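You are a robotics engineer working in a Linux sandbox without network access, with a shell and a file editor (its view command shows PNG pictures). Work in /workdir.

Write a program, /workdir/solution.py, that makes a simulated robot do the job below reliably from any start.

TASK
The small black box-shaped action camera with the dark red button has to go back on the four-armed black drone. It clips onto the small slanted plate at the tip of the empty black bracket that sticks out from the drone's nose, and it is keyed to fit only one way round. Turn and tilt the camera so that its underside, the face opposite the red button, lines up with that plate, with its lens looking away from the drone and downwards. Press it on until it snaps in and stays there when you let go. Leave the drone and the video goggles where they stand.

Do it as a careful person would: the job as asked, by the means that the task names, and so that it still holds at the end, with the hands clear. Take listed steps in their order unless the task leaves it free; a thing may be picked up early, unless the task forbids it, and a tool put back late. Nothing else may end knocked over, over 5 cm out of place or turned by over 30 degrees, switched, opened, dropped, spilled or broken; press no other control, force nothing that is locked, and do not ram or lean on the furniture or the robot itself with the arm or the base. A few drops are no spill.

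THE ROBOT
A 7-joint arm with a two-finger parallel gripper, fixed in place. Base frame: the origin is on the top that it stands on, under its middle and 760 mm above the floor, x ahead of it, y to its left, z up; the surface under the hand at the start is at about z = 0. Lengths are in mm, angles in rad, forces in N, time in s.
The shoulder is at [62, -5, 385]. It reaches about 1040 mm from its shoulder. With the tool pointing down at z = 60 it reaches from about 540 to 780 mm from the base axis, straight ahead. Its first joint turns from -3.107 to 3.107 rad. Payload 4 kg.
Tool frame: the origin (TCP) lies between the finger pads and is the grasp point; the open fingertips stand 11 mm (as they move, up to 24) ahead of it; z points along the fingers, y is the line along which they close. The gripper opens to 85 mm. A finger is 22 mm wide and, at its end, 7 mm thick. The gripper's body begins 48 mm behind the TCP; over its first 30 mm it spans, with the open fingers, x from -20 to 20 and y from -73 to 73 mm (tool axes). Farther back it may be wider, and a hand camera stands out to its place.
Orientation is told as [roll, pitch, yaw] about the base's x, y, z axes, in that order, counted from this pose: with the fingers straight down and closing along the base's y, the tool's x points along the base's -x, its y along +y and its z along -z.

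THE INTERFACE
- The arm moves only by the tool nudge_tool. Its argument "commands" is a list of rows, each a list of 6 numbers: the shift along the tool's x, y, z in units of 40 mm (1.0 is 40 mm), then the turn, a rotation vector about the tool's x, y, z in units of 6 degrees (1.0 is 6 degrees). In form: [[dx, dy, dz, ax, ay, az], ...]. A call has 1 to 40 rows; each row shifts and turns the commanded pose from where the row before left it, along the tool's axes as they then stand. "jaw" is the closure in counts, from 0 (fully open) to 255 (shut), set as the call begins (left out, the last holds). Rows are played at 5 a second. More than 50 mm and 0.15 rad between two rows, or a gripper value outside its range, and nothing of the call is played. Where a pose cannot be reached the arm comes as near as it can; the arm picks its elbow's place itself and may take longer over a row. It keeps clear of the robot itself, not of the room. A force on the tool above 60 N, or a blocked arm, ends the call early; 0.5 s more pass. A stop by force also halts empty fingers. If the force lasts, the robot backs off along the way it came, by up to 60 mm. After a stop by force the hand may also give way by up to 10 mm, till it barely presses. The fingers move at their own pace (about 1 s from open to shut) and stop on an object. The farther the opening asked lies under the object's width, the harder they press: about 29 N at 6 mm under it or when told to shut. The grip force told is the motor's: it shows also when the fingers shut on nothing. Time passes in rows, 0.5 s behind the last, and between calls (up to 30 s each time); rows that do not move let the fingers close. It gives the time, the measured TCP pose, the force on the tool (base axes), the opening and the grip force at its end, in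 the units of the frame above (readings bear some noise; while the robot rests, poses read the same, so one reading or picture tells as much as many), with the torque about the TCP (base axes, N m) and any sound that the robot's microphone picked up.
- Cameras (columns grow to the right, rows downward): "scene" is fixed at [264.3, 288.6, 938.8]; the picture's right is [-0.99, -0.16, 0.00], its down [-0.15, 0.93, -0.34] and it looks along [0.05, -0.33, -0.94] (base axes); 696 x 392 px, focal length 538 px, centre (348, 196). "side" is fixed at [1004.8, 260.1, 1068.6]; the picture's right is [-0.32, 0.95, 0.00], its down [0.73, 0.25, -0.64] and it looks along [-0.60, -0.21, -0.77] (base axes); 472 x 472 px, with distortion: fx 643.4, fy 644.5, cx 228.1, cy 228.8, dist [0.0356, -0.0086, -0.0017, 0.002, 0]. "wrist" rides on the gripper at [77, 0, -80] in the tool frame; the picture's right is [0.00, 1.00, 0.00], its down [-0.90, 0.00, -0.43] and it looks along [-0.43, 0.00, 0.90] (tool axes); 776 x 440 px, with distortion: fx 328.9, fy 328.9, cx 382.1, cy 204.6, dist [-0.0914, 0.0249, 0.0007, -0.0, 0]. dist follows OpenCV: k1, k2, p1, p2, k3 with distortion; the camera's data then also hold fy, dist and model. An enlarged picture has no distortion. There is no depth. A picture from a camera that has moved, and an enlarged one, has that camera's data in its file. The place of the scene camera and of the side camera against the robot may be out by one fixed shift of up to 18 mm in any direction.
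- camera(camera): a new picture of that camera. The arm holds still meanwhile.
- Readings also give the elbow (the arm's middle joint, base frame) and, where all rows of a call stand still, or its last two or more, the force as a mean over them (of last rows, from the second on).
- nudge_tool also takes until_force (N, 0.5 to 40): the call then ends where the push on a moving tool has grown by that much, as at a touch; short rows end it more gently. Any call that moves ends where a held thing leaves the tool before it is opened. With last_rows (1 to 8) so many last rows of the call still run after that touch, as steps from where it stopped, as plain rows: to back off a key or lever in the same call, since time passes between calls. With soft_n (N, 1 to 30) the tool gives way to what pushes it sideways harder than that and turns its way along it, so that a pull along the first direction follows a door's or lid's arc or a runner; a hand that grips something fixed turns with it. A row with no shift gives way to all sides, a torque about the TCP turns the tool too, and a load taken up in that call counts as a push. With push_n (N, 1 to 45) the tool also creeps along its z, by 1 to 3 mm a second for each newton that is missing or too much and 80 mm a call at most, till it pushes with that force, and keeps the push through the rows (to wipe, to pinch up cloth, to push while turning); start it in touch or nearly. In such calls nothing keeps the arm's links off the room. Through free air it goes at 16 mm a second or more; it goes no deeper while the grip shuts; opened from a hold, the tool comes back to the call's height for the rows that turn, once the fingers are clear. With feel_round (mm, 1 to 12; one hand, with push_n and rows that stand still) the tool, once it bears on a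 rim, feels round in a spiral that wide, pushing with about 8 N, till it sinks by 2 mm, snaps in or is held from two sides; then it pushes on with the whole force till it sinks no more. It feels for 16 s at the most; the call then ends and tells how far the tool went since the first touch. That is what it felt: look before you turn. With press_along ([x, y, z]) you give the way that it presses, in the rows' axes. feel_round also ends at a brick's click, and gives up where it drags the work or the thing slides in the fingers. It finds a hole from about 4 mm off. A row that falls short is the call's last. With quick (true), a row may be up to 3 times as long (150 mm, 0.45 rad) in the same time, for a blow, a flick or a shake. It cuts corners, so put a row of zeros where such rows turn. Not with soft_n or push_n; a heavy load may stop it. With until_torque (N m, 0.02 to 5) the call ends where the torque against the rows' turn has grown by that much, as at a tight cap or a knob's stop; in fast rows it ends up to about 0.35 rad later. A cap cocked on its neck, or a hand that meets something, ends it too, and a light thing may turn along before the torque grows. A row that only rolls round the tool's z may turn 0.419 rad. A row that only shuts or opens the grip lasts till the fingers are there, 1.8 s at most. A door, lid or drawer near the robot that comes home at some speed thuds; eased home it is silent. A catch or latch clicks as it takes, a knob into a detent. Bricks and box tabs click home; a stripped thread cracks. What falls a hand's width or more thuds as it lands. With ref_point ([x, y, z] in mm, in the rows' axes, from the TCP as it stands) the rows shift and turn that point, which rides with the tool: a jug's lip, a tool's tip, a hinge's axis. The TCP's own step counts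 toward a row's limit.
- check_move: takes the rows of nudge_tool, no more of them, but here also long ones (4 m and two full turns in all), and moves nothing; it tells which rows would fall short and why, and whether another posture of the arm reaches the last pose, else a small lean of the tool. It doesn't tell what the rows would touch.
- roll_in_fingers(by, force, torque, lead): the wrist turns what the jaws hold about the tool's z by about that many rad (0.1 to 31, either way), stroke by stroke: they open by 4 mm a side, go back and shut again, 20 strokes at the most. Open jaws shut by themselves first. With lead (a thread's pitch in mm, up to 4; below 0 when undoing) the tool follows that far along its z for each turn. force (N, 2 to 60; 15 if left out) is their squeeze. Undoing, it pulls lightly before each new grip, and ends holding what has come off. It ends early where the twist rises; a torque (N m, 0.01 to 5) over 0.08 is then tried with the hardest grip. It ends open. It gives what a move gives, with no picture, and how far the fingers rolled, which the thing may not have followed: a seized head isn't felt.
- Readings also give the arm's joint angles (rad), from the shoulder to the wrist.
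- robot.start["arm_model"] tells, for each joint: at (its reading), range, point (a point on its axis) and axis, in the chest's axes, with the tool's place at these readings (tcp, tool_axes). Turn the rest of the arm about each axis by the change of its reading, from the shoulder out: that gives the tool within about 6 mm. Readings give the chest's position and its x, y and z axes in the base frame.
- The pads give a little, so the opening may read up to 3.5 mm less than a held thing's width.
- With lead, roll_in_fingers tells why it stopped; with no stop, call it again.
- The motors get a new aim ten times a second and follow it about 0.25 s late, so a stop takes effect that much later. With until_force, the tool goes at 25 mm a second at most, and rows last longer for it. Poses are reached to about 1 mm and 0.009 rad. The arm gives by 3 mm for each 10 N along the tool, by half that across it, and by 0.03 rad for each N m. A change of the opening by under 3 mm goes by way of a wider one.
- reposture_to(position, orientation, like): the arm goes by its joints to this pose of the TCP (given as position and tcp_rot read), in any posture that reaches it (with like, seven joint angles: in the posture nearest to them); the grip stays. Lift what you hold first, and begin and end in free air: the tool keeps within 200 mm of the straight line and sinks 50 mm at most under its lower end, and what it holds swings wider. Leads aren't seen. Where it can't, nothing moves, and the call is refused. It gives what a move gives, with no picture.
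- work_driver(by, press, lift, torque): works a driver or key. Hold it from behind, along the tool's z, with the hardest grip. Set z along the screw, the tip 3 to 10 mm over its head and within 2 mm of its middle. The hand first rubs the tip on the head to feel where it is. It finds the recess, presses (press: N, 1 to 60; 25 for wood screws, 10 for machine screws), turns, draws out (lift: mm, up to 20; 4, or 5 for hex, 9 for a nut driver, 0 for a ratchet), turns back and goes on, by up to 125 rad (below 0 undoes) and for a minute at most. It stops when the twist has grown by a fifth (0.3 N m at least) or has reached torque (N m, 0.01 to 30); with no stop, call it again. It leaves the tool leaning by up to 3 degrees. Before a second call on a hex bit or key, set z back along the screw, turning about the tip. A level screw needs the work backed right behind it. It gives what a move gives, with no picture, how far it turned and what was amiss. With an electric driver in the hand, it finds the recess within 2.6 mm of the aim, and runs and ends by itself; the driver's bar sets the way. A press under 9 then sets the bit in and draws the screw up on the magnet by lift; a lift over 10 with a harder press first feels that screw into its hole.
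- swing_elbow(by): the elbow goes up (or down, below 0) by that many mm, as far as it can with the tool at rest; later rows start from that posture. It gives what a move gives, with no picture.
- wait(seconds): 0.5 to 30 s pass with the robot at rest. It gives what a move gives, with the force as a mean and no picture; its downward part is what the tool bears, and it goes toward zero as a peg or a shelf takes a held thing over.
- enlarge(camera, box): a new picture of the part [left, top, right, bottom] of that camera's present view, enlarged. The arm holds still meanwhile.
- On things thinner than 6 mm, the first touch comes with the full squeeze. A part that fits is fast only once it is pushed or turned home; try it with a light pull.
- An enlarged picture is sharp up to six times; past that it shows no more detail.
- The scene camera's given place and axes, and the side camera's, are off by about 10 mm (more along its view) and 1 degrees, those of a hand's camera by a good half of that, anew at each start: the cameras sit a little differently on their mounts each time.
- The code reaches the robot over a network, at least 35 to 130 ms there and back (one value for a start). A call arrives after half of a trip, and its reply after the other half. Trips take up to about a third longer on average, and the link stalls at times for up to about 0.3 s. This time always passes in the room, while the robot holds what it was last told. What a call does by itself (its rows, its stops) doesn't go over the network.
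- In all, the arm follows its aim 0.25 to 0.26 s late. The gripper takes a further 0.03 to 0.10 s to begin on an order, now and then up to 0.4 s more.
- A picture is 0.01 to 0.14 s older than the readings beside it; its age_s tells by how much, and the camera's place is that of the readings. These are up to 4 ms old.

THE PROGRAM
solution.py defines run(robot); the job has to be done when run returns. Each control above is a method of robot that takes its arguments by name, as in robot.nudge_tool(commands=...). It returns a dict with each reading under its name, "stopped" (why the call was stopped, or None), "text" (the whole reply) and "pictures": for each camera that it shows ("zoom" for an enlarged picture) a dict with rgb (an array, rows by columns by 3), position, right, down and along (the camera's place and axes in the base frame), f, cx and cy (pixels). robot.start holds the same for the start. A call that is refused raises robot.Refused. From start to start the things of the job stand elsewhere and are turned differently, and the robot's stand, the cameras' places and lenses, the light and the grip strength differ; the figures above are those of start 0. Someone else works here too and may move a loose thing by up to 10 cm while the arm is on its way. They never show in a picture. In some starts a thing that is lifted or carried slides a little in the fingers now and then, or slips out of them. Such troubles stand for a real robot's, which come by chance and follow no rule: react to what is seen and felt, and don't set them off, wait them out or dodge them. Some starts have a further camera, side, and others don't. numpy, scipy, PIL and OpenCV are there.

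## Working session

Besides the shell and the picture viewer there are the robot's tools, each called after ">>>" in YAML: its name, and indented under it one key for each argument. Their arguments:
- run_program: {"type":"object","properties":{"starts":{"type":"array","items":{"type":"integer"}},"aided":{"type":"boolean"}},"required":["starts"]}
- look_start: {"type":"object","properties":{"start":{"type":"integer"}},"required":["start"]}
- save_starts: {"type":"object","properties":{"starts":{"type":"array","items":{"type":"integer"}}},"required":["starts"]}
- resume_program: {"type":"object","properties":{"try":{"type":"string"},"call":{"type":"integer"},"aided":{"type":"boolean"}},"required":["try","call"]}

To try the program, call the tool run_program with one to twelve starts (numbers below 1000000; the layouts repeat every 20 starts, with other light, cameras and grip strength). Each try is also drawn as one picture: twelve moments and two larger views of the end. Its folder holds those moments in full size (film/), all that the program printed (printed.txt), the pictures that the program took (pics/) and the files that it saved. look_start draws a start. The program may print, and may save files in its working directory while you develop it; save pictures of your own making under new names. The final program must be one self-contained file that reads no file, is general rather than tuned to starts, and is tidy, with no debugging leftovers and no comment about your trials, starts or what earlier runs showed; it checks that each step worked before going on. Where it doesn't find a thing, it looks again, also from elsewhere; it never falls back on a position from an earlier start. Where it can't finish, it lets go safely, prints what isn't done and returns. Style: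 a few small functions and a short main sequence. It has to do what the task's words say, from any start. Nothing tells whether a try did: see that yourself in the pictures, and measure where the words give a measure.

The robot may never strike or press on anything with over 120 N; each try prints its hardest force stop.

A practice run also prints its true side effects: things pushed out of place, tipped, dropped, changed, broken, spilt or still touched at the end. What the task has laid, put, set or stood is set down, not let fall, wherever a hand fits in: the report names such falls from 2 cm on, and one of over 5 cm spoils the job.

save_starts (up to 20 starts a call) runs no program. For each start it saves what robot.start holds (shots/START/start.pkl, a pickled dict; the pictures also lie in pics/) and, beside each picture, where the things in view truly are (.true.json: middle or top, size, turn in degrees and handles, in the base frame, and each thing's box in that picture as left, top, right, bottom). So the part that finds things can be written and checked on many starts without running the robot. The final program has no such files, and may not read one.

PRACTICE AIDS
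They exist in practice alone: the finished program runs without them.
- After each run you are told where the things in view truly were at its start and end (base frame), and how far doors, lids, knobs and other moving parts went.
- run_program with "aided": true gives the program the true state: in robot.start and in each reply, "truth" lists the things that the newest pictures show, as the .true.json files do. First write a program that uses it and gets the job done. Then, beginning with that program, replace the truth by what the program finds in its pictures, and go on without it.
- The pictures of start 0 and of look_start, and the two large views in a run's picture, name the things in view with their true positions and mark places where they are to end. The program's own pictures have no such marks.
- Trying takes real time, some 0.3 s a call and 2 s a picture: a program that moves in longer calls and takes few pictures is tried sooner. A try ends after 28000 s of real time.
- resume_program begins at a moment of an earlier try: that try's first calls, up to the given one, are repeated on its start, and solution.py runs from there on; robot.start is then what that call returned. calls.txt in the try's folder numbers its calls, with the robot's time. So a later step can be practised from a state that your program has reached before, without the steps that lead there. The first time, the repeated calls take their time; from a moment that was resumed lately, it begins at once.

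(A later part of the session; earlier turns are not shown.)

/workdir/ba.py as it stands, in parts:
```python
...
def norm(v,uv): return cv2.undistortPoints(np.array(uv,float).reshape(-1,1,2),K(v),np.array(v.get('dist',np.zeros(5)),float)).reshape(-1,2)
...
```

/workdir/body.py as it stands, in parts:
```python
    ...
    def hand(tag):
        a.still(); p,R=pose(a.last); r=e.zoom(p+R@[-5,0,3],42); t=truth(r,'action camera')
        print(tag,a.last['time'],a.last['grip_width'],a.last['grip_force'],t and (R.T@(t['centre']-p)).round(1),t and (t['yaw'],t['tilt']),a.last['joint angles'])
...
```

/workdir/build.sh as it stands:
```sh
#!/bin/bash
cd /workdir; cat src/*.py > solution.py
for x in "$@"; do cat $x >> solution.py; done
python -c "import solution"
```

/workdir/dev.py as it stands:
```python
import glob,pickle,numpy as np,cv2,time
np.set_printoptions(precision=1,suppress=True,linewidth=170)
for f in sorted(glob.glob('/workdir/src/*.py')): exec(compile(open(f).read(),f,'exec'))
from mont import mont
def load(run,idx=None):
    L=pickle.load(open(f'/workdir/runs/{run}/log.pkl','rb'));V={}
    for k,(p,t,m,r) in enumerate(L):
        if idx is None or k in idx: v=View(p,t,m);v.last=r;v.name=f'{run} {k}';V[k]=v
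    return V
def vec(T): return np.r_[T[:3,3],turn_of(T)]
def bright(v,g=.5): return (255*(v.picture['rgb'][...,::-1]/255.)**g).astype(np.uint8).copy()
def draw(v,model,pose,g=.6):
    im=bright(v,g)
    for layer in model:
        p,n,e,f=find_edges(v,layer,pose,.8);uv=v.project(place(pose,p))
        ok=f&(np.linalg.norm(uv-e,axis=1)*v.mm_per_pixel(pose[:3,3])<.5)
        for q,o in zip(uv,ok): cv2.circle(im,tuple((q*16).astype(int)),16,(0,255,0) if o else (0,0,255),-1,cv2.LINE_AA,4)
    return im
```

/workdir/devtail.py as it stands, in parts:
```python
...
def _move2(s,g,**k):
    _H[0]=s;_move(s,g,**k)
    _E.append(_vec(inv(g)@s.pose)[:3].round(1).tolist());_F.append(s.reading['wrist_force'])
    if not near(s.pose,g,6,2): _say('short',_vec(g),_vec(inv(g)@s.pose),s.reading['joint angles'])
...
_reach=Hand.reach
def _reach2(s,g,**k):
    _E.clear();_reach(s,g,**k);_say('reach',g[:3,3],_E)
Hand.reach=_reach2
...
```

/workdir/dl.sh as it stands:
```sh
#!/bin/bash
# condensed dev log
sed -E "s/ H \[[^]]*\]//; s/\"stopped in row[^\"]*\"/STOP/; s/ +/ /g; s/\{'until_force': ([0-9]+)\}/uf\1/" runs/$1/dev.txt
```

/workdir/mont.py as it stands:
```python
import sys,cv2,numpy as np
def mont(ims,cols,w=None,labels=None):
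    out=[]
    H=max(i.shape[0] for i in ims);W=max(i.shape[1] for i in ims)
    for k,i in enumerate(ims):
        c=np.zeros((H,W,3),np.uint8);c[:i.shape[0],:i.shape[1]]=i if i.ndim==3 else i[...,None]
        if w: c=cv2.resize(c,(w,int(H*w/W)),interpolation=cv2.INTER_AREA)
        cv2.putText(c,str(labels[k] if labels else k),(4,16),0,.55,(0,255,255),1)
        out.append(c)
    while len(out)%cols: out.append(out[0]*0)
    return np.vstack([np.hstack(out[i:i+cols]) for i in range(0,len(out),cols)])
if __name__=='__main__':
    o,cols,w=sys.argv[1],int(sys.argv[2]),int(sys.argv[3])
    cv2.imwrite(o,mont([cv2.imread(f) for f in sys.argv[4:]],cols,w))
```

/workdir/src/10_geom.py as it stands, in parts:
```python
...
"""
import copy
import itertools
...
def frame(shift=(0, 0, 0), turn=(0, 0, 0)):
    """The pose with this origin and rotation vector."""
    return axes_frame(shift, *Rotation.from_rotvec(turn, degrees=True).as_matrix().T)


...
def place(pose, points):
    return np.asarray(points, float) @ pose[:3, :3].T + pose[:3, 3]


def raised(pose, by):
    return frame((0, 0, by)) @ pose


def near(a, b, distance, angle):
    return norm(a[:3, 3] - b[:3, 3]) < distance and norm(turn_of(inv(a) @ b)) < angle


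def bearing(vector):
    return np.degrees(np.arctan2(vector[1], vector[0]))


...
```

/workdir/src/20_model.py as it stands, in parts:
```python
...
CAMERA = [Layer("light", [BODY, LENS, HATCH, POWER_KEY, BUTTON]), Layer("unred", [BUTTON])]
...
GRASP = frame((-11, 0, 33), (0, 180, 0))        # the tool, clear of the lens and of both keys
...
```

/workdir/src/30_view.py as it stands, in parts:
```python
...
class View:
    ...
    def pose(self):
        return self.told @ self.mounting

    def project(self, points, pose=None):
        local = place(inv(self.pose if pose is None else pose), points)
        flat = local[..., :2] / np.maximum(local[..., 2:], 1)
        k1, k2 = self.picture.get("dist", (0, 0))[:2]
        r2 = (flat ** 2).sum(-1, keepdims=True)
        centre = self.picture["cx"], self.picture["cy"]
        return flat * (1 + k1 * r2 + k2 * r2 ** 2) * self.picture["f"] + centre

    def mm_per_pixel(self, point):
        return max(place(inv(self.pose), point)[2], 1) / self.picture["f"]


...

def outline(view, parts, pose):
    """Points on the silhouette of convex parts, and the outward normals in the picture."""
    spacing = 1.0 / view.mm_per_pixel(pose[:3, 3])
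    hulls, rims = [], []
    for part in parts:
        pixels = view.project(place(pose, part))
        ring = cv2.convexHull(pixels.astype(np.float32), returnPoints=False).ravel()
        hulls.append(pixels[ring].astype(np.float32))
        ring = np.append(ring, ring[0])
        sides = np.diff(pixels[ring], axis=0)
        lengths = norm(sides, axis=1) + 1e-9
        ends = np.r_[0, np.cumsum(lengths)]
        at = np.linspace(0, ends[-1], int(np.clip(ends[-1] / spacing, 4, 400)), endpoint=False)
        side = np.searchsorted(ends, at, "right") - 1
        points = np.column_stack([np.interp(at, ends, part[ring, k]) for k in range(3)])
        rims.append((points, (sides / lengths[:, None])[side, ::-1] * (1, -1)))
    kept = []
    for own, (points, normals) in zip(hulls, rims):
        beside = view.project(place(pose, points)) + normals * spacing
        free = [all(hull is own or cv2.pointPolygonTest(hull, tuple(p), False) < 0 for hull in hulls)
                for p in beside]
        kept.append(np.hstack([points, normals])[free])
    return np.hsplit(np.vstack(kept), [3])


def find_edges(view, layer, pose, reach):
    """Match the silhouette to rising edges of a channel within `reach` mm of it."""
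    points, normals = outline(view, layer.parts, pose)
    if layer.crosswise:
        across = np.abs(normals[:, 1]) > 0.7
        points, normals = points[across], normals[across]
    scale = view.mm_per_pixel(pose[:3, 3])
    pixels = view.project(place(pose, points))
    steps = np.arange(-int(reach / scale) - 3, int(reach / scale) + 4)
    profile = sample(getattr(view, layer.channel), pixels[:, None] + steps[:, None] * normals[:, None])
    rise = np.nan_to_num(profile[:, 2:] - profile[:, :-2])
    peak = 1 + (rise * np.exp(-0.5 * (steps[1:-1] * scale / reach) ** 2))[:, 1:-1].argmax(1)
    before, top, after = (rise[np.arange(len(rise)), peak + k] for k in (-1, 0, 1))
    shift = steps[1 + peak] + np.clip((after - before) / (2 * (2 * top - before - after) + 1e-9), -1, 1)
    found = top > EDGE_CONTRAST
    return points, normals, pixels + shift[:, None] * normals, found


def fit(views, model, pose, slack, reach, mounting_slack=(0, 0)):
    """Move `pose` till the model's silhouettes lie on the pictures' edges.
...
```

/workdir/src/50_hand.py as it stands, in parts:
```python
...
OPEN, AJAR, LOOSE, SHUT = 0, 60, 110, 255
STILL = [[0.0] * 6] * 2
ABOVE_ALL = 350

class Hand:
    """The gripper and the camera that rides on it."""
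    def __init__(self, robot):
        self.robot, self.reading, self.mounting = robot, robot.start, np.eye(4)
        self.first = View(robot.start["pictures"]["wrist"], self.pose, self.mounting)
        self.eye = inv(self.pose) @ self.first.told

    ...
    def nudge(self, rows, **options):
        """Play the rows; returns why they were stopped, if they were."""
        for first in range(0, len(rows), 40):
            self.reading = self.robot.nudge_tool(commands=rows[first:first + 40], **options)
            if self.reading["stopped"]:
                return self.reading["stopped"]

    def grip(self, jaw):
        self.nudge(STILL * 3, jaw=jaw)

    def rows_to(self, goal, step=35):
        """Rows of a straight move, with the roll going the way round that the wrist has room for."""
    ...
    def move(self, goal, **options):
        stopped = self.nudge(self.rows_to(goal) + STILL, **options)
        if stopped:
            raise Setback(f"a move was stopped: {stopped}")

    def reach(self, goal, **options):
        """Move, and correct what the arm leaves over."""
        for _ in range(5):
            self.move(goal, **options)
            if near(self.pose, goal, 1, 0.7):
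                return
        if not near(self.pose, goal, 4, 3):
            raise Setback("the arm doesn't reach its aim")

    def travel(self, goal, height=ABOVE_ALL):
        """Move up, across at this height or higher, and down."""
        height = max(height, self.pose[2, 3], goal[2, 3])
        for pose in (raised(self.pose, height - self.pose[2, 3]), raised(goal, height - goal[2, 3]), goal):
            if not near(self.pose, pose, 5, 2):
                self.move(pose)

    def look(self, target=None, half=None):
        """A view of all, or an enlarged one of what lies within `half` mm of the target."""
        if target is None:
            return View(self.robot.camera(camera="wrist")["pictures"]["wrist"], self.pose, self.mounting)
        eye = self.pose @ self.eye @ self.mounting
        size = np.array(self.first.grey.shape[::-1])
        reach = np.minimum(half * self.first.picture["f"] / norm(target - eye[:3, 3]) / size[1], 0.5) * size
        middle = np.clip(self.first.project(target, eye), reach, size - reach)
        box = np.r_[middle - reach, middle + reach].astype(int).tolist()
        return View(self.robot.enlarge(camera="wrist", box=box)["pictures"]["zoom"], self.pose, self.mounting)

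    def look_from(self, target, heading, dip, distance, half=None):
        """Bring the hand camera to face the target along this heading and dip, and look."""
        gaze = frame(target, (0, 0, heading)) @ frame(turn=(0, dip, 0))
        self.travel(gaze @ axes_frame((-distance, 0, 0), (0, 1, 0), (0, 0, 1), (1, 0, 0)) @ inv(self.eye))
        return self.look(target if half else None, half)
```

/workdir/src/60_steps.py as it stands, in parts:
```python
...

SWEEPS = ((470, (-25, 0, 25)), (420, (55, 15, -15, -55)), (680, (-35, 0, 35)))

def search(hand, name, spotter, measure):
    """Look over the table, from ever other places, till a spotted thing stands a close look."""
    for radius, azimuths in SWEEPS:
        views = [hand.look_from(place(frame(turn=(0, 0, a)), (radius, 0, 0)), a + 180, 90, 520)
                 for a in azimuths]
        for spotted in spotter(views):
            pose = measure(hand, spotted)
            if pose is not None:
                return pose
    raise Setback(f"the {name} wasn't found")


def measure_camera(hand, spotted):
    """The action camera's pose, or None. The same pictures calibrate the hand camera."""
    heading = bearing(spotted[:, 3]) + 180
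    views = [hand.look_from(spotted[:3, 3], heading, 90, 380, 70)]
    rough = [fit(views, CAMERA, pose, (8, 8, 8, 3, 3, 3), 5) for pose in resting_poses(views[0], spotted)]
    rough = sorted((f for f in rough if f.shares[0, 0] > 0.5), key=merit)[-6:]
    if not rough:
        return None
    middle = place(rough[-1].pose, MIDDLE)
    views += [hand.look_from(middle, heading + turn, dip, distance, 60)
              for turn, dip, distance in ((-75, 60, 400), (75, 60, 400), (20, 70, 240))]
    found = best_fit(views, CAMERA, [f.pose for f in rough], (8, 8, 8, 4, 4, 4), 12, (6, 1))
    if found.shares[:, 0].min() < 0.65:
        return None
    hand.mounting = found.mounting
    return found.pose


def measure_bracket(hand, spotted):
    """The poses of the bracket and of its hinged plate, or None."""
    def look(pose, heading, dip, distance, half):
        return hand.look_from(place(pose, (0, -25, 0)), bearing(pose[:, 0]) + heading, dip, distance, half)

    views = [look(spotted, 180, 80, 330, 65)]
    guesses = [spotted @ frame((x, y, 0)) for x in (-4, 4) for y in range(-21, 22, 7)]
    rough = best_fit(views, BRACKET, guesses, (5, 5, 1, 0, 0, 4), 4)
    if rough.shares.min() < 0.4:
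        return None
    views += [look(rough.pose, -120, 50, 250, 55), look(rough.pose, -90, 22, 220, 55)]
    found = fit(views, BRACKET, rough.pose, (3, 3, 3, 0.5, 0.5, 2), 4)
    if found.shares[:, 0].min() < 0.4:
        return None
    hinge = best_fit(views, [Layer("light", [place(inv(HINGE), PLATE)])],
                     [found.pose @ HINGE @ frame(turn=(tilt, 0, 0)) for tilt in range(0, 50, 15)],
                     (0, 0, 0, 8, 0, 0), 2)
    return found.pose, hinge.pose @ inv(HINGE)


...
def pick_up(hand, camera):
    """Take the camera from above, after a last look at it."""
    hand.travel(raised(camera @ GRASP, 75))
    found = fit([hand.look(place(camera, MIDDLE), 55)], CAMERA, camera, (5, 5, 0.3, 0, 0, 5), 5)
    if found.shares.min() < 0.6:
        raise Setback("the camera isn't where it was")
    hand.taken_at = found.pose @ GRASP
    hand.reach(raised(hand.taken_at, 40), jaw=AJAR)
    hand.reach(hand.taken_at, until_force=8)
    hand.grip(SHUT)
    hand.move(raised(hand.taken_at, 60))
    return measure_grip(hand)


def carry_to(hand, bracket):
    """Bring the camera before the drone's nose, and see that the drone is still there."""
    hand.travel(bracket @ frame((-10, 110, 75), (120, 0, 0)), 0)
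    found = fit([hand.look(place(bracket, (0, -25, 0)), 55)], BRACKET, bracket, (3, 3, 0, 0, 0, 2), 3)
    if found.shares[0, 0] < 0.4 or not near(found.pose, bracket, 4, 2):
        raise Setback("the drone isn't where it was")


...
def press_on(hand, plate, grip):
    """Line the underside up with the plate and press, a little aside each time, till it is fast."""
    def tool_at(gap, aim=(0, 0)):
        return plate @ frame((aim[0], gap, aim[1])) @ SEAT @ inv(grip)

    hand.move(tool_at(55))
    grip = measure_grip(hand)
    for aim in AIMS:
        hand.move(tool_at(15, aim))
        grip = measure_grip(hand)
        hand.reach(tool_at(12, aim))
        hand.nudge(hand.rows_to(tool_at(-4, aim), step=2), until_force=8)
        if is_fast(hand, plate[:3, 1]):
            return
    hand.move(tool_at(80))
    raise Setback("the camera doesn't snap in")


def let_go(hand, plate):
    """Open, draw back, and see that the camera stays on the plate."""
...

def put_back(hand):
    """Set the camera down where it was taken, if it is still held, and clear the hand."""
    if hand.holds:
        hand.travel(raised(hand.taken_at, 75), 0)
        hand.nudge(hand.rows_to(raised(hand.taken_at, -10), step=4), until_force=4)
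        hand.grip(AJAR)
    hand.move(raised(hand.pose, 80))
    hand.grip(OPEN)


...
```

```bash
cd /workdir && ./dl.sh 013_start31 | grep -E "short|reach|nudge" | head -14 | cut -c1-260; for s in 32 33 34 35 36; do echo == $s; ./dl.sh 013_start$s | grep -E "held|snap|short|STOP|fast|reach" | cut -c1-190; done
```

```text
88.8 short [ 220.3 315.3 414.7 -146.3 -76.3 -33.2] [-0.9 -2. 7.9 -0.1 -0.2 -0. ] [-1.497, 0.164, -2.677, 2.089, 0.237, 0.777, -0.342]
186.9 reach [339. 179.2 73.6] [[0.6, 0.2, 0.9], [0.2, 0.5, 0.1]]
188.5 nudge 4 uf8 [339.2, 179.6, 54.6] F [-0.4, 0.3, 0.0] w 65.0 ['out of reach, approached as far as the arm can: row 2 (row 2: joint 3, 7 at its end (1 is at the shoulder); short by 22.0 mm and 0.017 rad)']
188.5 short [ 339. 179.2 33.6 1.3 -180. -0.5] [ -0.2 0.5 -21. 0.7 -0.2 -0. ] [-2.585, -0.803, -3.072, 2.246, -0.422, 0.105, 3.068]
189.5 nudge 3 uf8 [340.2, 179.8, 45.3] F [-0.7, 0.0, -0.8] w 65.0 ['out of reach, approached as far as the arm can: row 1 (row 1: joint 3, 7 at its end (1 is at the shoulder); short by 12.0 mm and 0.017 rad)']
189.5 short [ 339. 179.2 33.6 1.3 -180. -0.5] [ -1.2 0.6 -11.7 1.2 0.3 -0. ] [-2.58, -0.833, -3.068, 2.227, -0.421, 0.105, 3.063]
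190.3 nudge 3 uf8 [340.2, 180.8, 41.2] F [-0.3, -0.7, 0.4] w 65.0 ['out of reach, approached as far as the arm can: row 1 (row 1: joint 3, 7 at its end (1 is at the shoulder); short by 8.0 mm and 0.017 rad)']
190.3 short [ 339. 179.2 33.6 1.3 -180. -0.5] [-1.2 1.6 -7.6 1.7 0.3 -0. ] [-2.562, -0.845, -3.058, 2.22, -0.424, 0.105, 3.054]
191.2 nudge 3 uf8 [341.3, 181.2, 40.4] F [-0.2, 0.4, -0.4] w 65.0 ['out of reach, approached as far as the arm can: row 1 (row 1: joint 3, 7 at its end (1 is at the shoulder); short by 7.0 mm and 0.035 rad)']
191.2 short [ 339. 179.2 33.6 1.3 -180. -0.5] [-2.3 2. -6.8 1.7 0.3 -0. ] [-2.564, -0.846, -3.06, 2.217, -0.422, 0.105, 3.054]
192.0 nudge 3 uf8 [341.1, 181.0, 39.4] F [-1.1, 0.2, 0.6] w 65.0 ['out of reach, approached as far as the arm can: row 1 (row 1: joint 3, 7 at its end (1 is at the shoulder); short by 7.0 mm and 0.035 rad)']
192.0 short [ 339. 179.2 33.6 1.3 -180. -0.5] [-2.1 1.8 -5.8 1.7 0.3 -0. ] [-2.566, -0.85, -3.061, 2.217, -0.422, 0.101, 3.054]
299.1 reach [338.9 179.4 73.3] [[0.5, -0.0, 1.1], [-0.7, 0.9, -0.7], [-0.2, 0.2, -0.0]]
300.7 nudge 4 uf8 [340.6, 180.3, 54.1] F [0.4, 1.1, 0.1] w 65.4 ['out of reach, approached as far as the arm can: row 2 (row 2: joint 3, 7 at its end (1 is at the shoulder); short by 21.0 mm and 0.017 rad)']
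== 32
100.3 reach [339.2 179.5 72.9] [[-0.2, 1.4, -0.1], [-0.7, -0.2, -0.3]]
107.9 reach [339.2 179.5 32.9] [[-0.1, 0.4, 1.4], [-0.7, -1.2, -0.2], [0.5, 0.7, -1.7], [1.2, -1.8, 0.6], [-0.9, 0.4, 0.2]]
111.8 held [ 2. -1.6 -0.5] 31.2 33.6
134.5 held [ 1.6 -1.2 -1.2] 30.6 34.0
148.6 held [ 1.9 -1.6 -1. ] 30.6 34.7
165.9 reach [566.3 -60.2 143.1] [[-0.9, -0.2, -1.1], [0.1, -0.9, -0.1]]
168.6 nudge 9 uf8 [566.4, -71.4, 144.3] F [2.8, -1.0, -0.5] w 30.6 ['heard: snap', STOP]
171.0 fast True [-2.5, -6.4] [566.4, -71.4, 144.3]
== 33
94.3 reach [338.6 178. 72.4] [[-0.5, -0.7, 0.6], [-0.6, -0.6, 0.6]]
96.9 reach [338.6 178. 32.4] [[0.1, 0.3, -0.1]]
100.8 held [ 0.4 -0.1 -0.4] 30.8 39.0
122.6 held [-0.6 1. -1. ] 30.8 39.7
134.9 held [-0.2 1. -1.1] 30.8 39.5
148.2 reach [568.1 -58. 143.9] [[0.0, -0.2, 0.6]]
150.4 nudge 8 uf8 [568.5, -71.3, 144.3] F [-0.6, 5.3, 0.1] w 30.8 ['heard: snap']
153.9 fast True [2.6, -2.1, -4.8] [568.6, -71.3, 144.3]
== 34
91.1 reach [338.9 178.8 72.9] [[0.3, 0.5, 0.3]]
94.8 reach [338.9 178.8 32.9] [[-2.2, 0.2, -0.6], [0.5, -0.1, 0.7]]
98.7 held [-0.7 -0.9 -0.4] 30.9 29.9
121.4 held [-0.3 7.9 11.9] 30.9 29.8
135.3 held [-0.4 7.9 12. ] 30.9 29.9
150.9 reach [569.3 -50.7 144.6] [[0.0, 0.2, 0.0]]
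153.4 nudge 8 uf8 [569.3, -63.1, 144.5] F [0.4, 0.5, -3.7] w 30.9 ['heard: snap', STOP]
154.5 fast True [-3.1] [569.2, -63.0, 144.6]
== 35
16.1 nudge 6 {} [261.4, 160.6, 311.2] F [-0.1, 0.0, -0.5] w 85.2 ['out of reach, approached as far as the arm can: row 4 (row 4: joint 4 at its end (1 is at the shoulder); short by 17.0 mm a
16.1 short [ 265.9 160. 296.6 -163.1 -45.5 -37. ] [ 3. -2.8 -14.7 0.3 -0. -0.1] [0.485, -0.286, -0.215, 2.529, 0.016, 0.452, -0.171]
93.7 reach [288.7 179.2 73.5] [[0.4, 0.6, 0.6]]
99.9 reach [288.7 179.2 33.5] [[0.2, -0.5, 0.8], [-0.6, 1.7, -0.0], [0.7, -1.3, 0.2], [0.7, 0.7, -0.1]]
103.7 held [-0.5 -1.2 0. ] 30.8 45.0
126.5 held [-1.6 -1.4 -0.5] 30.8 45.0
140.3 held [-1.2 -1.1 -0.4] 30.8 45.0
156.8 reach [517.6 -59.6 144.3] [[-0.2, -1.3, 0.5], [0.6, -0.5, 0.5]]
159.2 nudge 8 uf8 [518.6, -70.6, 144.7] F [3.4, -0.6, -3.7] w 30.8 ['heard: snap', STOP]
161.8 fast True [-2.6, -3.8] [517.3, -69.9, 144.8]
165.6 short [515.9 -0. 144.7 90.5 1.2 -0.1] [-1.9 2.4 -5.5 -0.4 0.7 0.1] [1.04, 1.618, 0.831, 1.29, 0.335, 1.403, -0.721]
== 36
97.8 reach [338.7 178.8 73. ] [[1.4, 0.6, -0.6], [-1.6, 0.6, 0.5], [-1.5, 0.2, 0.0], [-0.2, -0.0, -0.7]]
101.6 reach [338.7 178.8 33. ] [[-1.2, 0.1, -0.4], [-0.1, -0.2, -0.4]]
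105.6 held [ 0.6 -0.6 -0.4] 31.3 38.1
126.8 held [-0.3 -0.2 -1.4] 30.8 38.4
140.9 held [ 0.2 -0.1 -0.8] 30.8 37.5
156.3 reach [566.2 -57.9 144.9] [[-0.0, 0.6, 0.3]]
158.9 nudge 8 uf8 [567.6, -70.5, 145.2] F [4.5, -0.5, -2.0] w 30.8 ['heard: snap', STOP]
161.3 fast True [-1.4, -6.4] [566.4, -69.5, 145.4]
```

```bash
cd /workdir && ./dl.sh 013_start31 | head -12 | cut -c1-200; python -c "
from dev import *
V=load('013_start31',range(0,22))
for k,v in V.items(): print(k,v.tool[:3,3],v.last['joint angles'])
cv2.imwrite('view/a.png',mont([v.picture['rgb'][...,::-1] for k,v in V.items() if k<9],3,480))
print(V[3].last.keys())
"
```

```text
12.6 spot [[354.0, 186.0, 0.0], [280.0, -718.0, 0.0], [580.0, 52.0, 0.0], [320.0, -660.0, 0.0]]
16.7 fit [3] [344.9 185.8 -10.3 -0.4 -0.2 0.1] [[97, 96]]
43.6 best [3, 4, 5, 6] [350.6 182.7 -10.6 -0.8 0.8 0.1] [[98, 96], [73, 95], [3, 5], [91, 94]]
88.8 short [ 220.3 315.3 414.7 -146.3 -76.3 -33.2] [-0.9 -2. 7.9 -0.1 -0.2 -0. ] [-1.497, 0.164, -2.677, 2.089, 0.237, 0.777, -0.342]
98.1 spot [[340.0, 190.0, 0.0], [314.0, -22.0, 0.0], [400.0, -620.0, 0.0], [384.0, -638.0, 0.0]]
104.7 fit [14] [344.9 185.7 -10.7 -0.4 -0.2 0.1] [[98, 98]]
132.2 best [14, 15, 16, 17] [350.3 178.9 0.5 0.3 0. 0.9] [[99, 98], [97, 94], [84, 94], [91, 92]]
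146.9 spot [[562.0, -108.0, 0.0], [562.0, -276.0, 180.0], [674.0, -440.0, -112.0], [544.0, -416.0, 0.0]]
156.4 best [21] [ 556.8 -105.8 146.3 0. 0. 0.9] [[84, 100]]
173.3 fit [21, 22, 23] [ 556.2 -105.4 144. -0.7 0.5 1.1] [[75, 37], [88, 100], [56, 100]]
173.3 best [21, 22, 23] [ 556.4 -113.7 145.9 0. 0.5 1.1] [[60], [79], [52]]
183.8 fit [24] [350. 179.6 0.6 0.3 0. 0.8] [[92, 96]]
0 [ 393.6 -183.2  415.6] [-0.775, -0.112, -0.204, 2.03, -0.113, 0.78, 0.195]
1 [433.3   1.3 413.6] [-0.595, -0.136, -0.508, 2.04, -0.141, 0.782, 0.155]
2 [392.8 182.7 415.5] [-0.403, -0.148, -0.794, 2.016, -0.166, 0.789, 0.119]
3 [323.2 170.  296.6] [-0.421, -0.117, -0.93, 2.447, -0.236, 0.325, 0.166]
4 [424.4 102.9 283.7] [-0.276, 0.426, -0.675, 1.861, 0.229, 0.986, -1.311]
5 [318.  297.3 283.8] [0.138, 0.717, -1.244, 1.796, 0.747, 1.264, 0.185]
6 [352.1 195.8 152.2] [0.026, 0.654, -0.745, 2.224, 0.956, 0.504, -0.681]
7 [ 267.7 -685.2  296.8] [-1.696, 0.944, -0.939, 1.157, 0.915, 0.955, -0.433]
8 [545.8  48.6 297.2] [-0.689, 0.539, -1.114, 1.993, 1.021, 0.648, -0.923]
9 [ 304.7 -628.8  298.2] [-1.681, 0.862, -0.942, 1.333, 0.916, 0.888, -0.503]
10 [219.6 313.9 416.3] [-1.494, 0.185, -2.683, 2.075, 0.246, 0.812, -0.349]
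11 [371.1  97.2 417.1] [-1.85, 0.346, -2.409, 2.122, 0.45, 0.878, -0.492]
12 [ 372.6 -100.6  416.9] [-2.154, 0.461, -2.25, 2.112, 0.616, 0.963, -0.6]
13 [ 220.7 -311.4  415. ] [-2.587, 0.632, -2.119, 2.068, 0.827, 1.115, -0.738]
14 [308.8 173.  296.3] [-1.934, 0.112, -2.546, 2.478, 0.319, 0.325, -0.37]
15 [423.9 101.2 285.6] [-2.351, -0.454, -2.267, 1.857, -0.45, 1.089, -0.524]
16 [316.2 298.9 283.9] [-1.897, -0.415, -2.602, 1.812, -0.164, 1.011, 1.171]
17 [353.3 195.8 149. ] [-1.873, -0.822, -1.997, 2.225, -1.211, 0.852, 1.545]
18 [ 393.4 -183.6  415.7] [-2.087, -0.372, -1.094, 2.014, -0.674, 0.986, 0.815]
19 [436.1   0.5 415.1] [-1.689, -0.52, -1.056, 2.025, -0.798, 1.103, 0.881]
20 [391.8 186.2 415.6] [-1.318, -0.675, -1.021, 2.011, -0.916, 1.26, 0.939]
21 [ 566.5 -130.8  373.4] [-2.714, -0.703, -1.747, 1.529, -0.92, 1.346, 1.018]
dict_keys(['stopped', 'text', 'time', 'position', 'tcp_rot', 'wrist_force', 'mean force', 'wrist_torque', 'grip_width', 'grip_force', 'joint angles', 'elbow', "joints allow a turn about the tool's z of", 'chest position', 'chest axes'])
```

View /workdir/view/a.png

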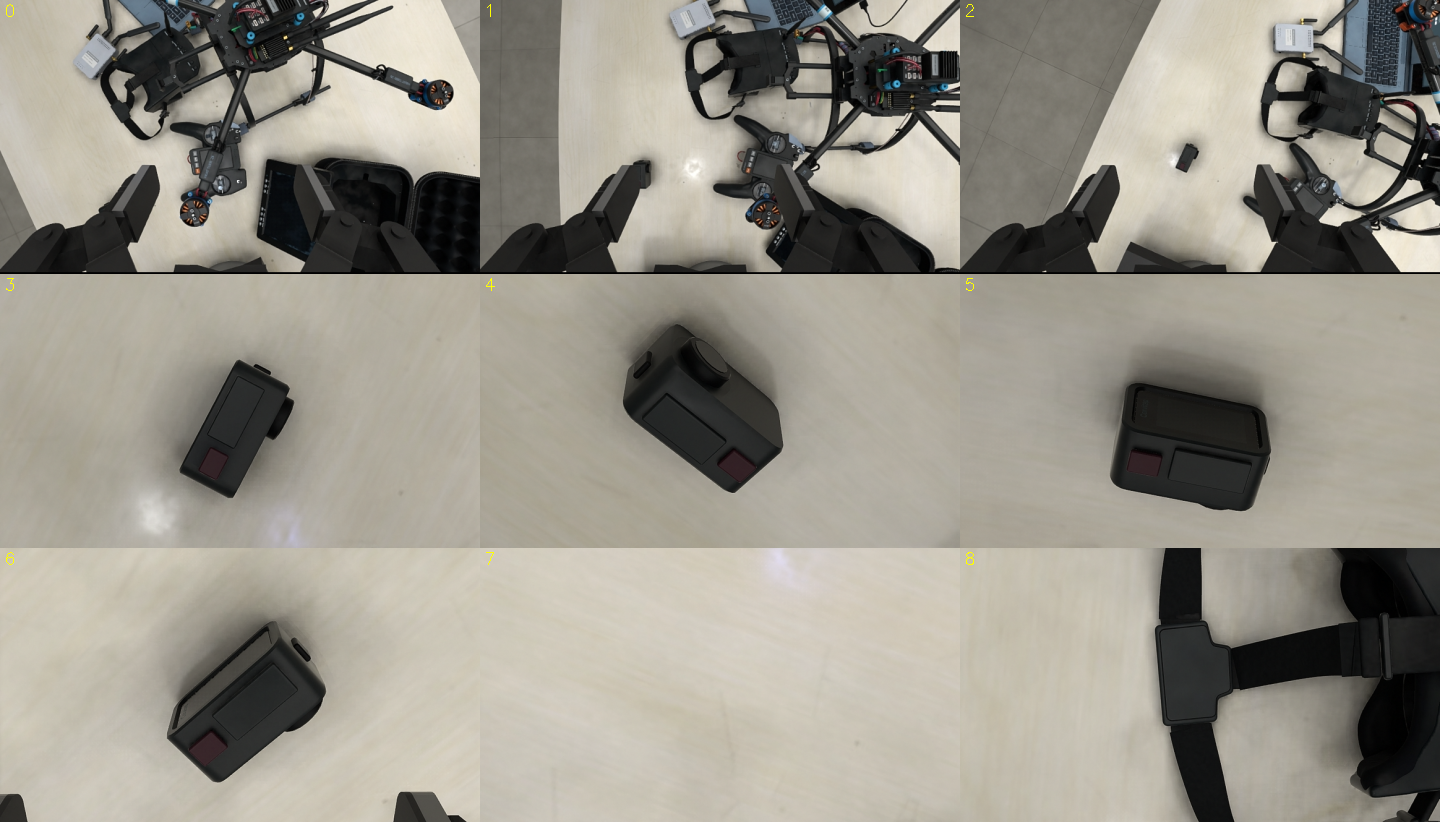

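```bash
cd /workdir && cat > t9.py <<'E'
from dev import *
import sys
rng=np.random.default_rng(0)
runs=[r[5:] for r in sorted(glob.glob('runs/009_*')+glob.glob('runs/010_*')+glob.glob('runs/013_*'))]
res={}
for run in runs:
    V=list(load(run,(3,4,5,6)).values());x0=300 if run[-2:] in('24','35') else 350
    true=frame((x0,178.3,0))
    f=fit(V,CAMERA,true,(8,8,8,4,4,4),20,(6,1));H=f.mounting
    out=[]
    for k in range(5):
        E=frame(rng.normal(0,6,3),rng.normal(0,.6,3))
        for v in V: v.mounting=H@E
        r=fit(V[:1],CAMERA,V[0].pose@inv(V[0].told@H)@true,(8,8,8,3,3,3),5).pose
        for reach in(12,20,30):
            g=fit(V,CAMERA,r,(8,8,8,4,4,4),reach,(6,1));res.setdefault(reach,[]).append(g.shares[:,0].min()>.65)
    print(run,vec(inv(true)@f.pose),vec(H),f.shares[:,0].min().round(2))
print({k:np.mean(v) for k,v in res.items()})
E
time python t9.py
```

```text
009_start21 [0.2 0.1 0.2 0.1 0.1 0.4] [ 1.9 -1.  -7.8  0.1  0.4 -0.2] 0.84
010_start22 [ 0.3  0.5 -0.1  0.   0.   0.5] [-3.8  6.3  5.8  0.1  0.1  0.1] 0.91
010_start23 [-0.6  0.1  0.2 -0.  -0.   0.1] [ -5.1   1.7 -10.8  -0.3  -0.3   0.2] 0.91
010_start24 [-1.2  0.2  0.1 -0.4  0.1 -0. ] [ 3.3  2.6 -5.   0.3  0.4  0.4] 0.84
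010_start25 [ 0.6 -0.2  0.6  0.1  0.1  0.6] [-3.2 -2.  -1.8 -0.3 -0.8  0.1] 0.89
010_start26 [ 0.6 -0.8 -0.2 -0.  -0.1  0.1] [ 5.4 -4.2  1.4 -0.  -0.6 -0.1] 0.85
010_start27 [-0.   0.2 -0.9  0.2  0.1 -0.3] [-1.1 -1.4 -2.6 -0.1 -0.4  0.1] 0.87
010_start29 [-0.6  1.5  0.4 -0.1  0.1  0.4] [-1.1 -3.2  3.2  0.3  0.5 -0.3] 0.88
010_start30 [ 0.1  0.   0.4 -0.1 -0.   0.4] [ 0.4 -2.7  3.4 -0.4  0.1 -0.2] 0.84
013_start31 [ 0.2  0.3 -0.2  0.1 -0.   0.1] [  5.7   0.2 -10.2   0.2   0.6  -0. ] 0.85
013_start32 [ 0.8  0.6 -0.3  0.1 -0.1  0.3] [ 3.7  5.1  4.7 -0.1  1.  -0.1] 0.89
013_start33 [-0.2 -0.1 -0.8 -0.1  0.   0.2] [ 0.9 -0.4 -4.8 -0.5  0.2 -0.3] 0.88
013_start34 [-0.7  0.4 -0.2 -0.1  0.1  0.3] [-1.1 -0.1  4.2 -0.  -0.2 -0.5] 0.88
013_start35 [ 0.1  0.4  0.3  0.4 -0.1  1.1] [-0.2  3.2 13.2  0.3 -0.1 -1.3] 0.83
013_start36 [-0.   0.8 -0.2  0.3  0.1  0.9] [ 1.5  1.4 -6.2 -0.3  0.5 -0.5] 0.85
{12: np.float64(0.6933333333333334), 20: np.float64(0.9733333333333334), 30: np.float64(1.0)}
real	3m50.007s
user	3m48.237s
sys	0m0.533s
```

```bash
cd /workdir && python - <<'E'
s=open('src/30_view.py').read()
a=s.index('def outline(');b=s.index('def find_edges')
s=s[:a]+'''def outline(view, parts, pose):
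    """Points on the silhouette of convex parts, and the outward normals in the picture."""
    spacing = 1.0 / view.mm_per_pixel(pose[:3, 3])
    hulls, rims = [], []
    for part in parts:
        pixels = view.project(place(pose, part))
        ring = cv2.convexHull(pixels.astype(np.float32), returnPoints=False).ravel()
        ring = np.append(ring, ring[0])
        sides = np.diff(pixels[ring], axis=0)
        lengths = norm(sides, axis=1) + 1e-9
        normals = sides[:, ::-1] * (1, -1) / lengths[:, None]
        hulls.append((normals, (normals * pixels[ring[1:]]).sum(1)))
        ends = np.r_[0, np.cumsum(lengths)]
        at = np.linspace(0, ends[-1], int(np.clip(ends[-1] / spacing, 4, 400)), endpoint=False)
        rims.append(np.column_stack([*(np.interp(at, ends, column) for column in part[ring].T),
                                     normals[np.searchsorted(ends, at, "right") - 1]]))
    points, normals = np.hsplit(np.vstack(rims), [3])
    beside = view.project(place(pose, points)) + normals * spacing
    free = np.all([(beside @ sides.T > offsets).any(1) for sides, offsets in hulls], axis=0)
    return points[free], normals[free]


'''+s[b:]
open('src/30_view.py','w').write(s)

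s=open('src/50_hand.py').read()
s=s.replace('ABOVE_ALL = 350','ABOVE_ALL = 380')
s=s.replace('STILL = [[0.0] * 6] * 2','STILL = [[0.0] * 6] * 3').replace('self.nudge(STILL * 3, jaw=jaw)','self.nudge(STILL * 2, jaw=jaw)')
s=s.replace('''    def look(self, target''','''    def unwind(self):
        """Put the elbow over the line to the hand, where all joints have room either way."""
        like = [-np.radians(bearing(self.pose[:, 3])), 0.3, 0, 1.7, 0, 1.1, 0]
        like[0] *= -1
        self.reading = self.robot.reposture_to(
            position=self.reading["position"], orientation=self.reading["tcp_rot"], like=like)

    def look(self, target''')
open('src/50_hand.py','w').write(s)

s=open('src/60_steps.py').read()
s=s.replace('SWEEPS = ((470, (-25, 0, 25)), (420, (55, 15, -15, -55)), (680, (-35, 0, 35)))','SWEEPS = ((500, -90, (-25, 0, 25)), (540, 90, (40, 12, -12, -40)))')
s=s.replace('''    for radius, azimuths in SWEEPS:
        views = [hand.look_from(place(frame(turn=(0, 0, a)), (radius, 0, 0)), a + 180, 90, 520)''','''    for radius, heading, azimuths in SWEEPS:
        views = [hand.look_from(place(frame(turn=(0, 0, a)), (radius, 0, 0)), a + heading, 90, 520)''')
s=s.replace('''    heading = bearing(spotted[:, 3]) + 180
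    views = [hand.look_from(spotted[:3, 3], heading, 90, 380, 70)]''','''    azimuth = bearing(spotted[:, 3])
    views = [hand.look_from(spotted[:3, 3], azimuth - 90, 90, 450, 70)]''')
s=s.replace('''    views += [hand.look_from(middle, heading + turn, dip, distance, 60)
              for turn, dip, distance in ((-75, 60, 400), (75, 60, 400), (20, 70, 240))]''','''    views += [hand.look_from(middle, azimuth + heading, dip, distance, 65)
              for heading, dip, distance in ((-110, 55, 400), (180, 65, 240), (100, 55, 400))]''')
s=s.replace('(8, 8, 8, 4, 4, 4), 12, (6, 1))','(8, 8, 8, 4, 4, 4), 30, (6, 1))')
s=s.replace('views = [look(spotted, 180, 80, 330, 65)]','views = [look(spotted, 180, 80, 350, 65)]')
s=s.replace('''    hand.reach(raised(hand.taken_at, 40), jaw=AJAR)
    hand.reach(hand.taken_at, until_force=8)
''','''    hand.reach(raised(hand.taken_at, 40), 1.5, jaw=AJAR)
    hand.reach(hand.taken_at, 2, until_force=8)
''')
s=s.replace('hand.reach(tool_at(12, aim))','hand.reach(tool_at(12, aim), 1)')
s=s.replace('''    for _ in range(5):
        hand.move(frame(2 * outward) @ hand.pose)
        if np.dot(hand.reading["wrist_force"], outward) < -3:''','''    for _ in range(10):
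        hand.move(frame(outward) @ hand.pose)
        if np.dot(hand.reading["mean force"], outward) < -2.5:''')
open('src/60_steps.py','w').write(s)
s=open('src/50_hand.py').read()
s=s.replace('def reach(self, goal, **options):','def reach(self, goal, within, **options):').replace('near(self.pose, goal, 1, 0.7)','near(self.pose, goal, within, within)')
open('src/50_hand.py','w').write(s)
s=open('devtail.py').read()
s=s.replace('def _reach2(s,g,**k):','def _reach2(s,g,w,**k):').replace('_reach(s,g,**k)','_reach(s,g,w,**k)').replace("_F.append(s.reading['wrist_force'])","_F.append(s.reading.get('mean force'))")
open('devtail.py','w').write(s)
E
python -c "
from dev import *
v=load('013_start34',(14,))[14];print(v.last['mean force'],v.last['wrist_force'])
t=time.time();f=fit([v],CAMERA,v.tool@inv(GRASP),(6,.7,6,.5,10,.5),5);print(time.time()-t,f.shares,vec(inv(v.tool)@f.pose@GRASP))
for s in range(20):
    d=pickle.load(open(f'shots/{s}/start.pkl','rb'));print(s,d['position'],np.round(d['joint angles'],1),end=' | ' if s%2==0 else '\n')
"
```

```text
[-0.43, -0.18, -0.29] [0.2, 0.3, -1.5]
0.15059208869934082 [[0.7 0.9]] [-0.7  0.3 -0.9  0.3 -0.3 -0.1]
0 [540.0, -103.3, 292.3] [ 0.3  0.6  0.9  1.5 -0.5  1.2 -2.5] | 1 [436.6, 274.3, 382.6] [ 0.4  0.4 -0.4  1.4  0.2  1.3  2.4]
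2 [451.5, 160.8, 357.8] [-0.2  0.4 -0.8  1.6  0.3  1.2  2.4] | 3 [450.2, -201.1, 355.7] [-0.1  0.4  0.6  1.6 -0.2  1.2 -2.4]
4 [493.9, 292.9, 298.2] [ 0.5  0.6 -0.2  1.4  0.1  1.2  2.4] | 5 [486.5, 268.4, 290.7] [ 0.3  0.6 -0.4  1.5  0.3  1.1  2.4]
6 [497.8, -157.7, 318.0] [ 0.2  0.5  0.8  1.6 -0.4  1.2 -2.4] | 7 [531.8, -112.7, 308.7] [ 0.3  0.6  0.9  1.5 -0.5  1.2 -2.5]
8 [522.1, -151.7, 313.5] [ 0.2  0.6  0.8  1.5 -0.4  1.2 -2.5] | 9 [487.8, -82.0, 379.2] [ 0.4  0.4  0.8  1.6 -0.3  1.3 -2.6]
10 [536.2, -88.5, 344.7] [ 0.3  0.6  0.9  1.5 -0.4  1.3 -2.6] | 11 [420.3, 275.5, 395.1] [ 0.4  0.4 -0.3  1.4  0.1  1.3  2.4]
12 [541.0, -52.1, 306.7] [ 0.4  0.6  0.9  1.6 -0.5  1.2 -2.6] | 13 [490.9, -154.8, 381.0] [ 0.2  0.4  0.8  1.5 -0.3  1.3 -2.5]
14 [531.7, -113.2, 350.4] [ 0.3  0.6  0.9  1.5 -0.4  1.3 -2.5] | 15 [461.1, 9.4, 370.7] [-0.8  0.7 -1.5  1.6  0.7  1.5  2.4]
16 [449.3, 98.3, 395.2] [-0.6  0.6 -1.4  1.6  0.6  1.4  2.3] | 17 [491.5, 25.0, 298.6] [-0.6  0.7 -1.1  1.7  0.6  1.2  2.5]
18 [454.1, -298.5, 364.9] [-0.4  0.5  0.4  1.4 -0.2  1.3 -2.3] | 19 [441.6, -119.3, 367.5] [ 0.5  0.4  1.1  1.7 -0.3  1.3 -2.5]
```

```bash
cd /workdir && python - <<'E'
s=open('src/50_hand.py').read()
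a=s.index('    def unwind(');b=s.index('    def look(self')
s=s[:a]+'''    def unwind(self):
        """Rise, and take a posture in which every joint has room both ways."""
        self.move(raised(self.pose, max(ABOVE_ALL + 50 - self.pose[2, 3], 0)))
        self.reading = self.robot.reposture_to(position=[480, 0, ABOVE_ALL + 50], orientation=[0, 0, -1.57],
                                               like=[0, 0.3, 0, 1.5, 0, 1.3, 1.57])

'''+s[b:]
s=s.replace("self.robot, self.reading, self.mounting = robot, robot.start, np.eye(4)\n","self.robot, self.reading, self.mounting = robot, robot.start, np.eye(4)\n        self.taken_at = None            # the tool's pose at the last grasp\n")
open('src/50_hand.py','w').write(s)
s=open('src/60_steps.py').read()
s=s.replace("hand.move(tool_at(15, aim))","hand.move(tool_at(20, aim))")
a=s.index('def put_back(')
s=s[:a]+'''def clear_hand(hand):
    """Set the camera down where it was taken, if it is held, and go up with open fingers."""
    if hand.holds:
        hand.travel(raised(hand.taken_at, 75), 0)
        hand.nudge(hand.rows_to(raised(hand.taken_at, -10), step=4), until_force=4)
        hand.grip(AJAR)
    hand.unwind()
    hand.grip(OPEN)


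def run(robot):
    hand = Hand(robot)
    for _ in range(5):
        try:
            clear_hand(hand)
            camera = search(hand, "action camera", spot_camera, measure_camera)
            bracket, plate = search(hand, "drone's bracket", spot_bracket, measure_bracket)
            grip = pick_up(hand, camera)
            carry_to(hand, bracket)
            press_on(hand, plate, grip)
            let_go(hand, plate)
            print("The camera is on the drone.")
            return
        except (Setback, robot.Refused) as setback:
            print(f"Setback: {setback}.")
    with contextlib.suppress(Setback, robot.Refused):
        clear_hand(hand)
    print("Not done: the camera isn't on the drone.")
'''
open('src/60_steps.py','w').write(s)
s=open('src/10_geom.py').read()
s=s.replace('import copy','import contextlib\nimport copy')
open('src/10_geom.py','w').write(s)
E
./build.sh devtail.py
```

```text
(no output)
```

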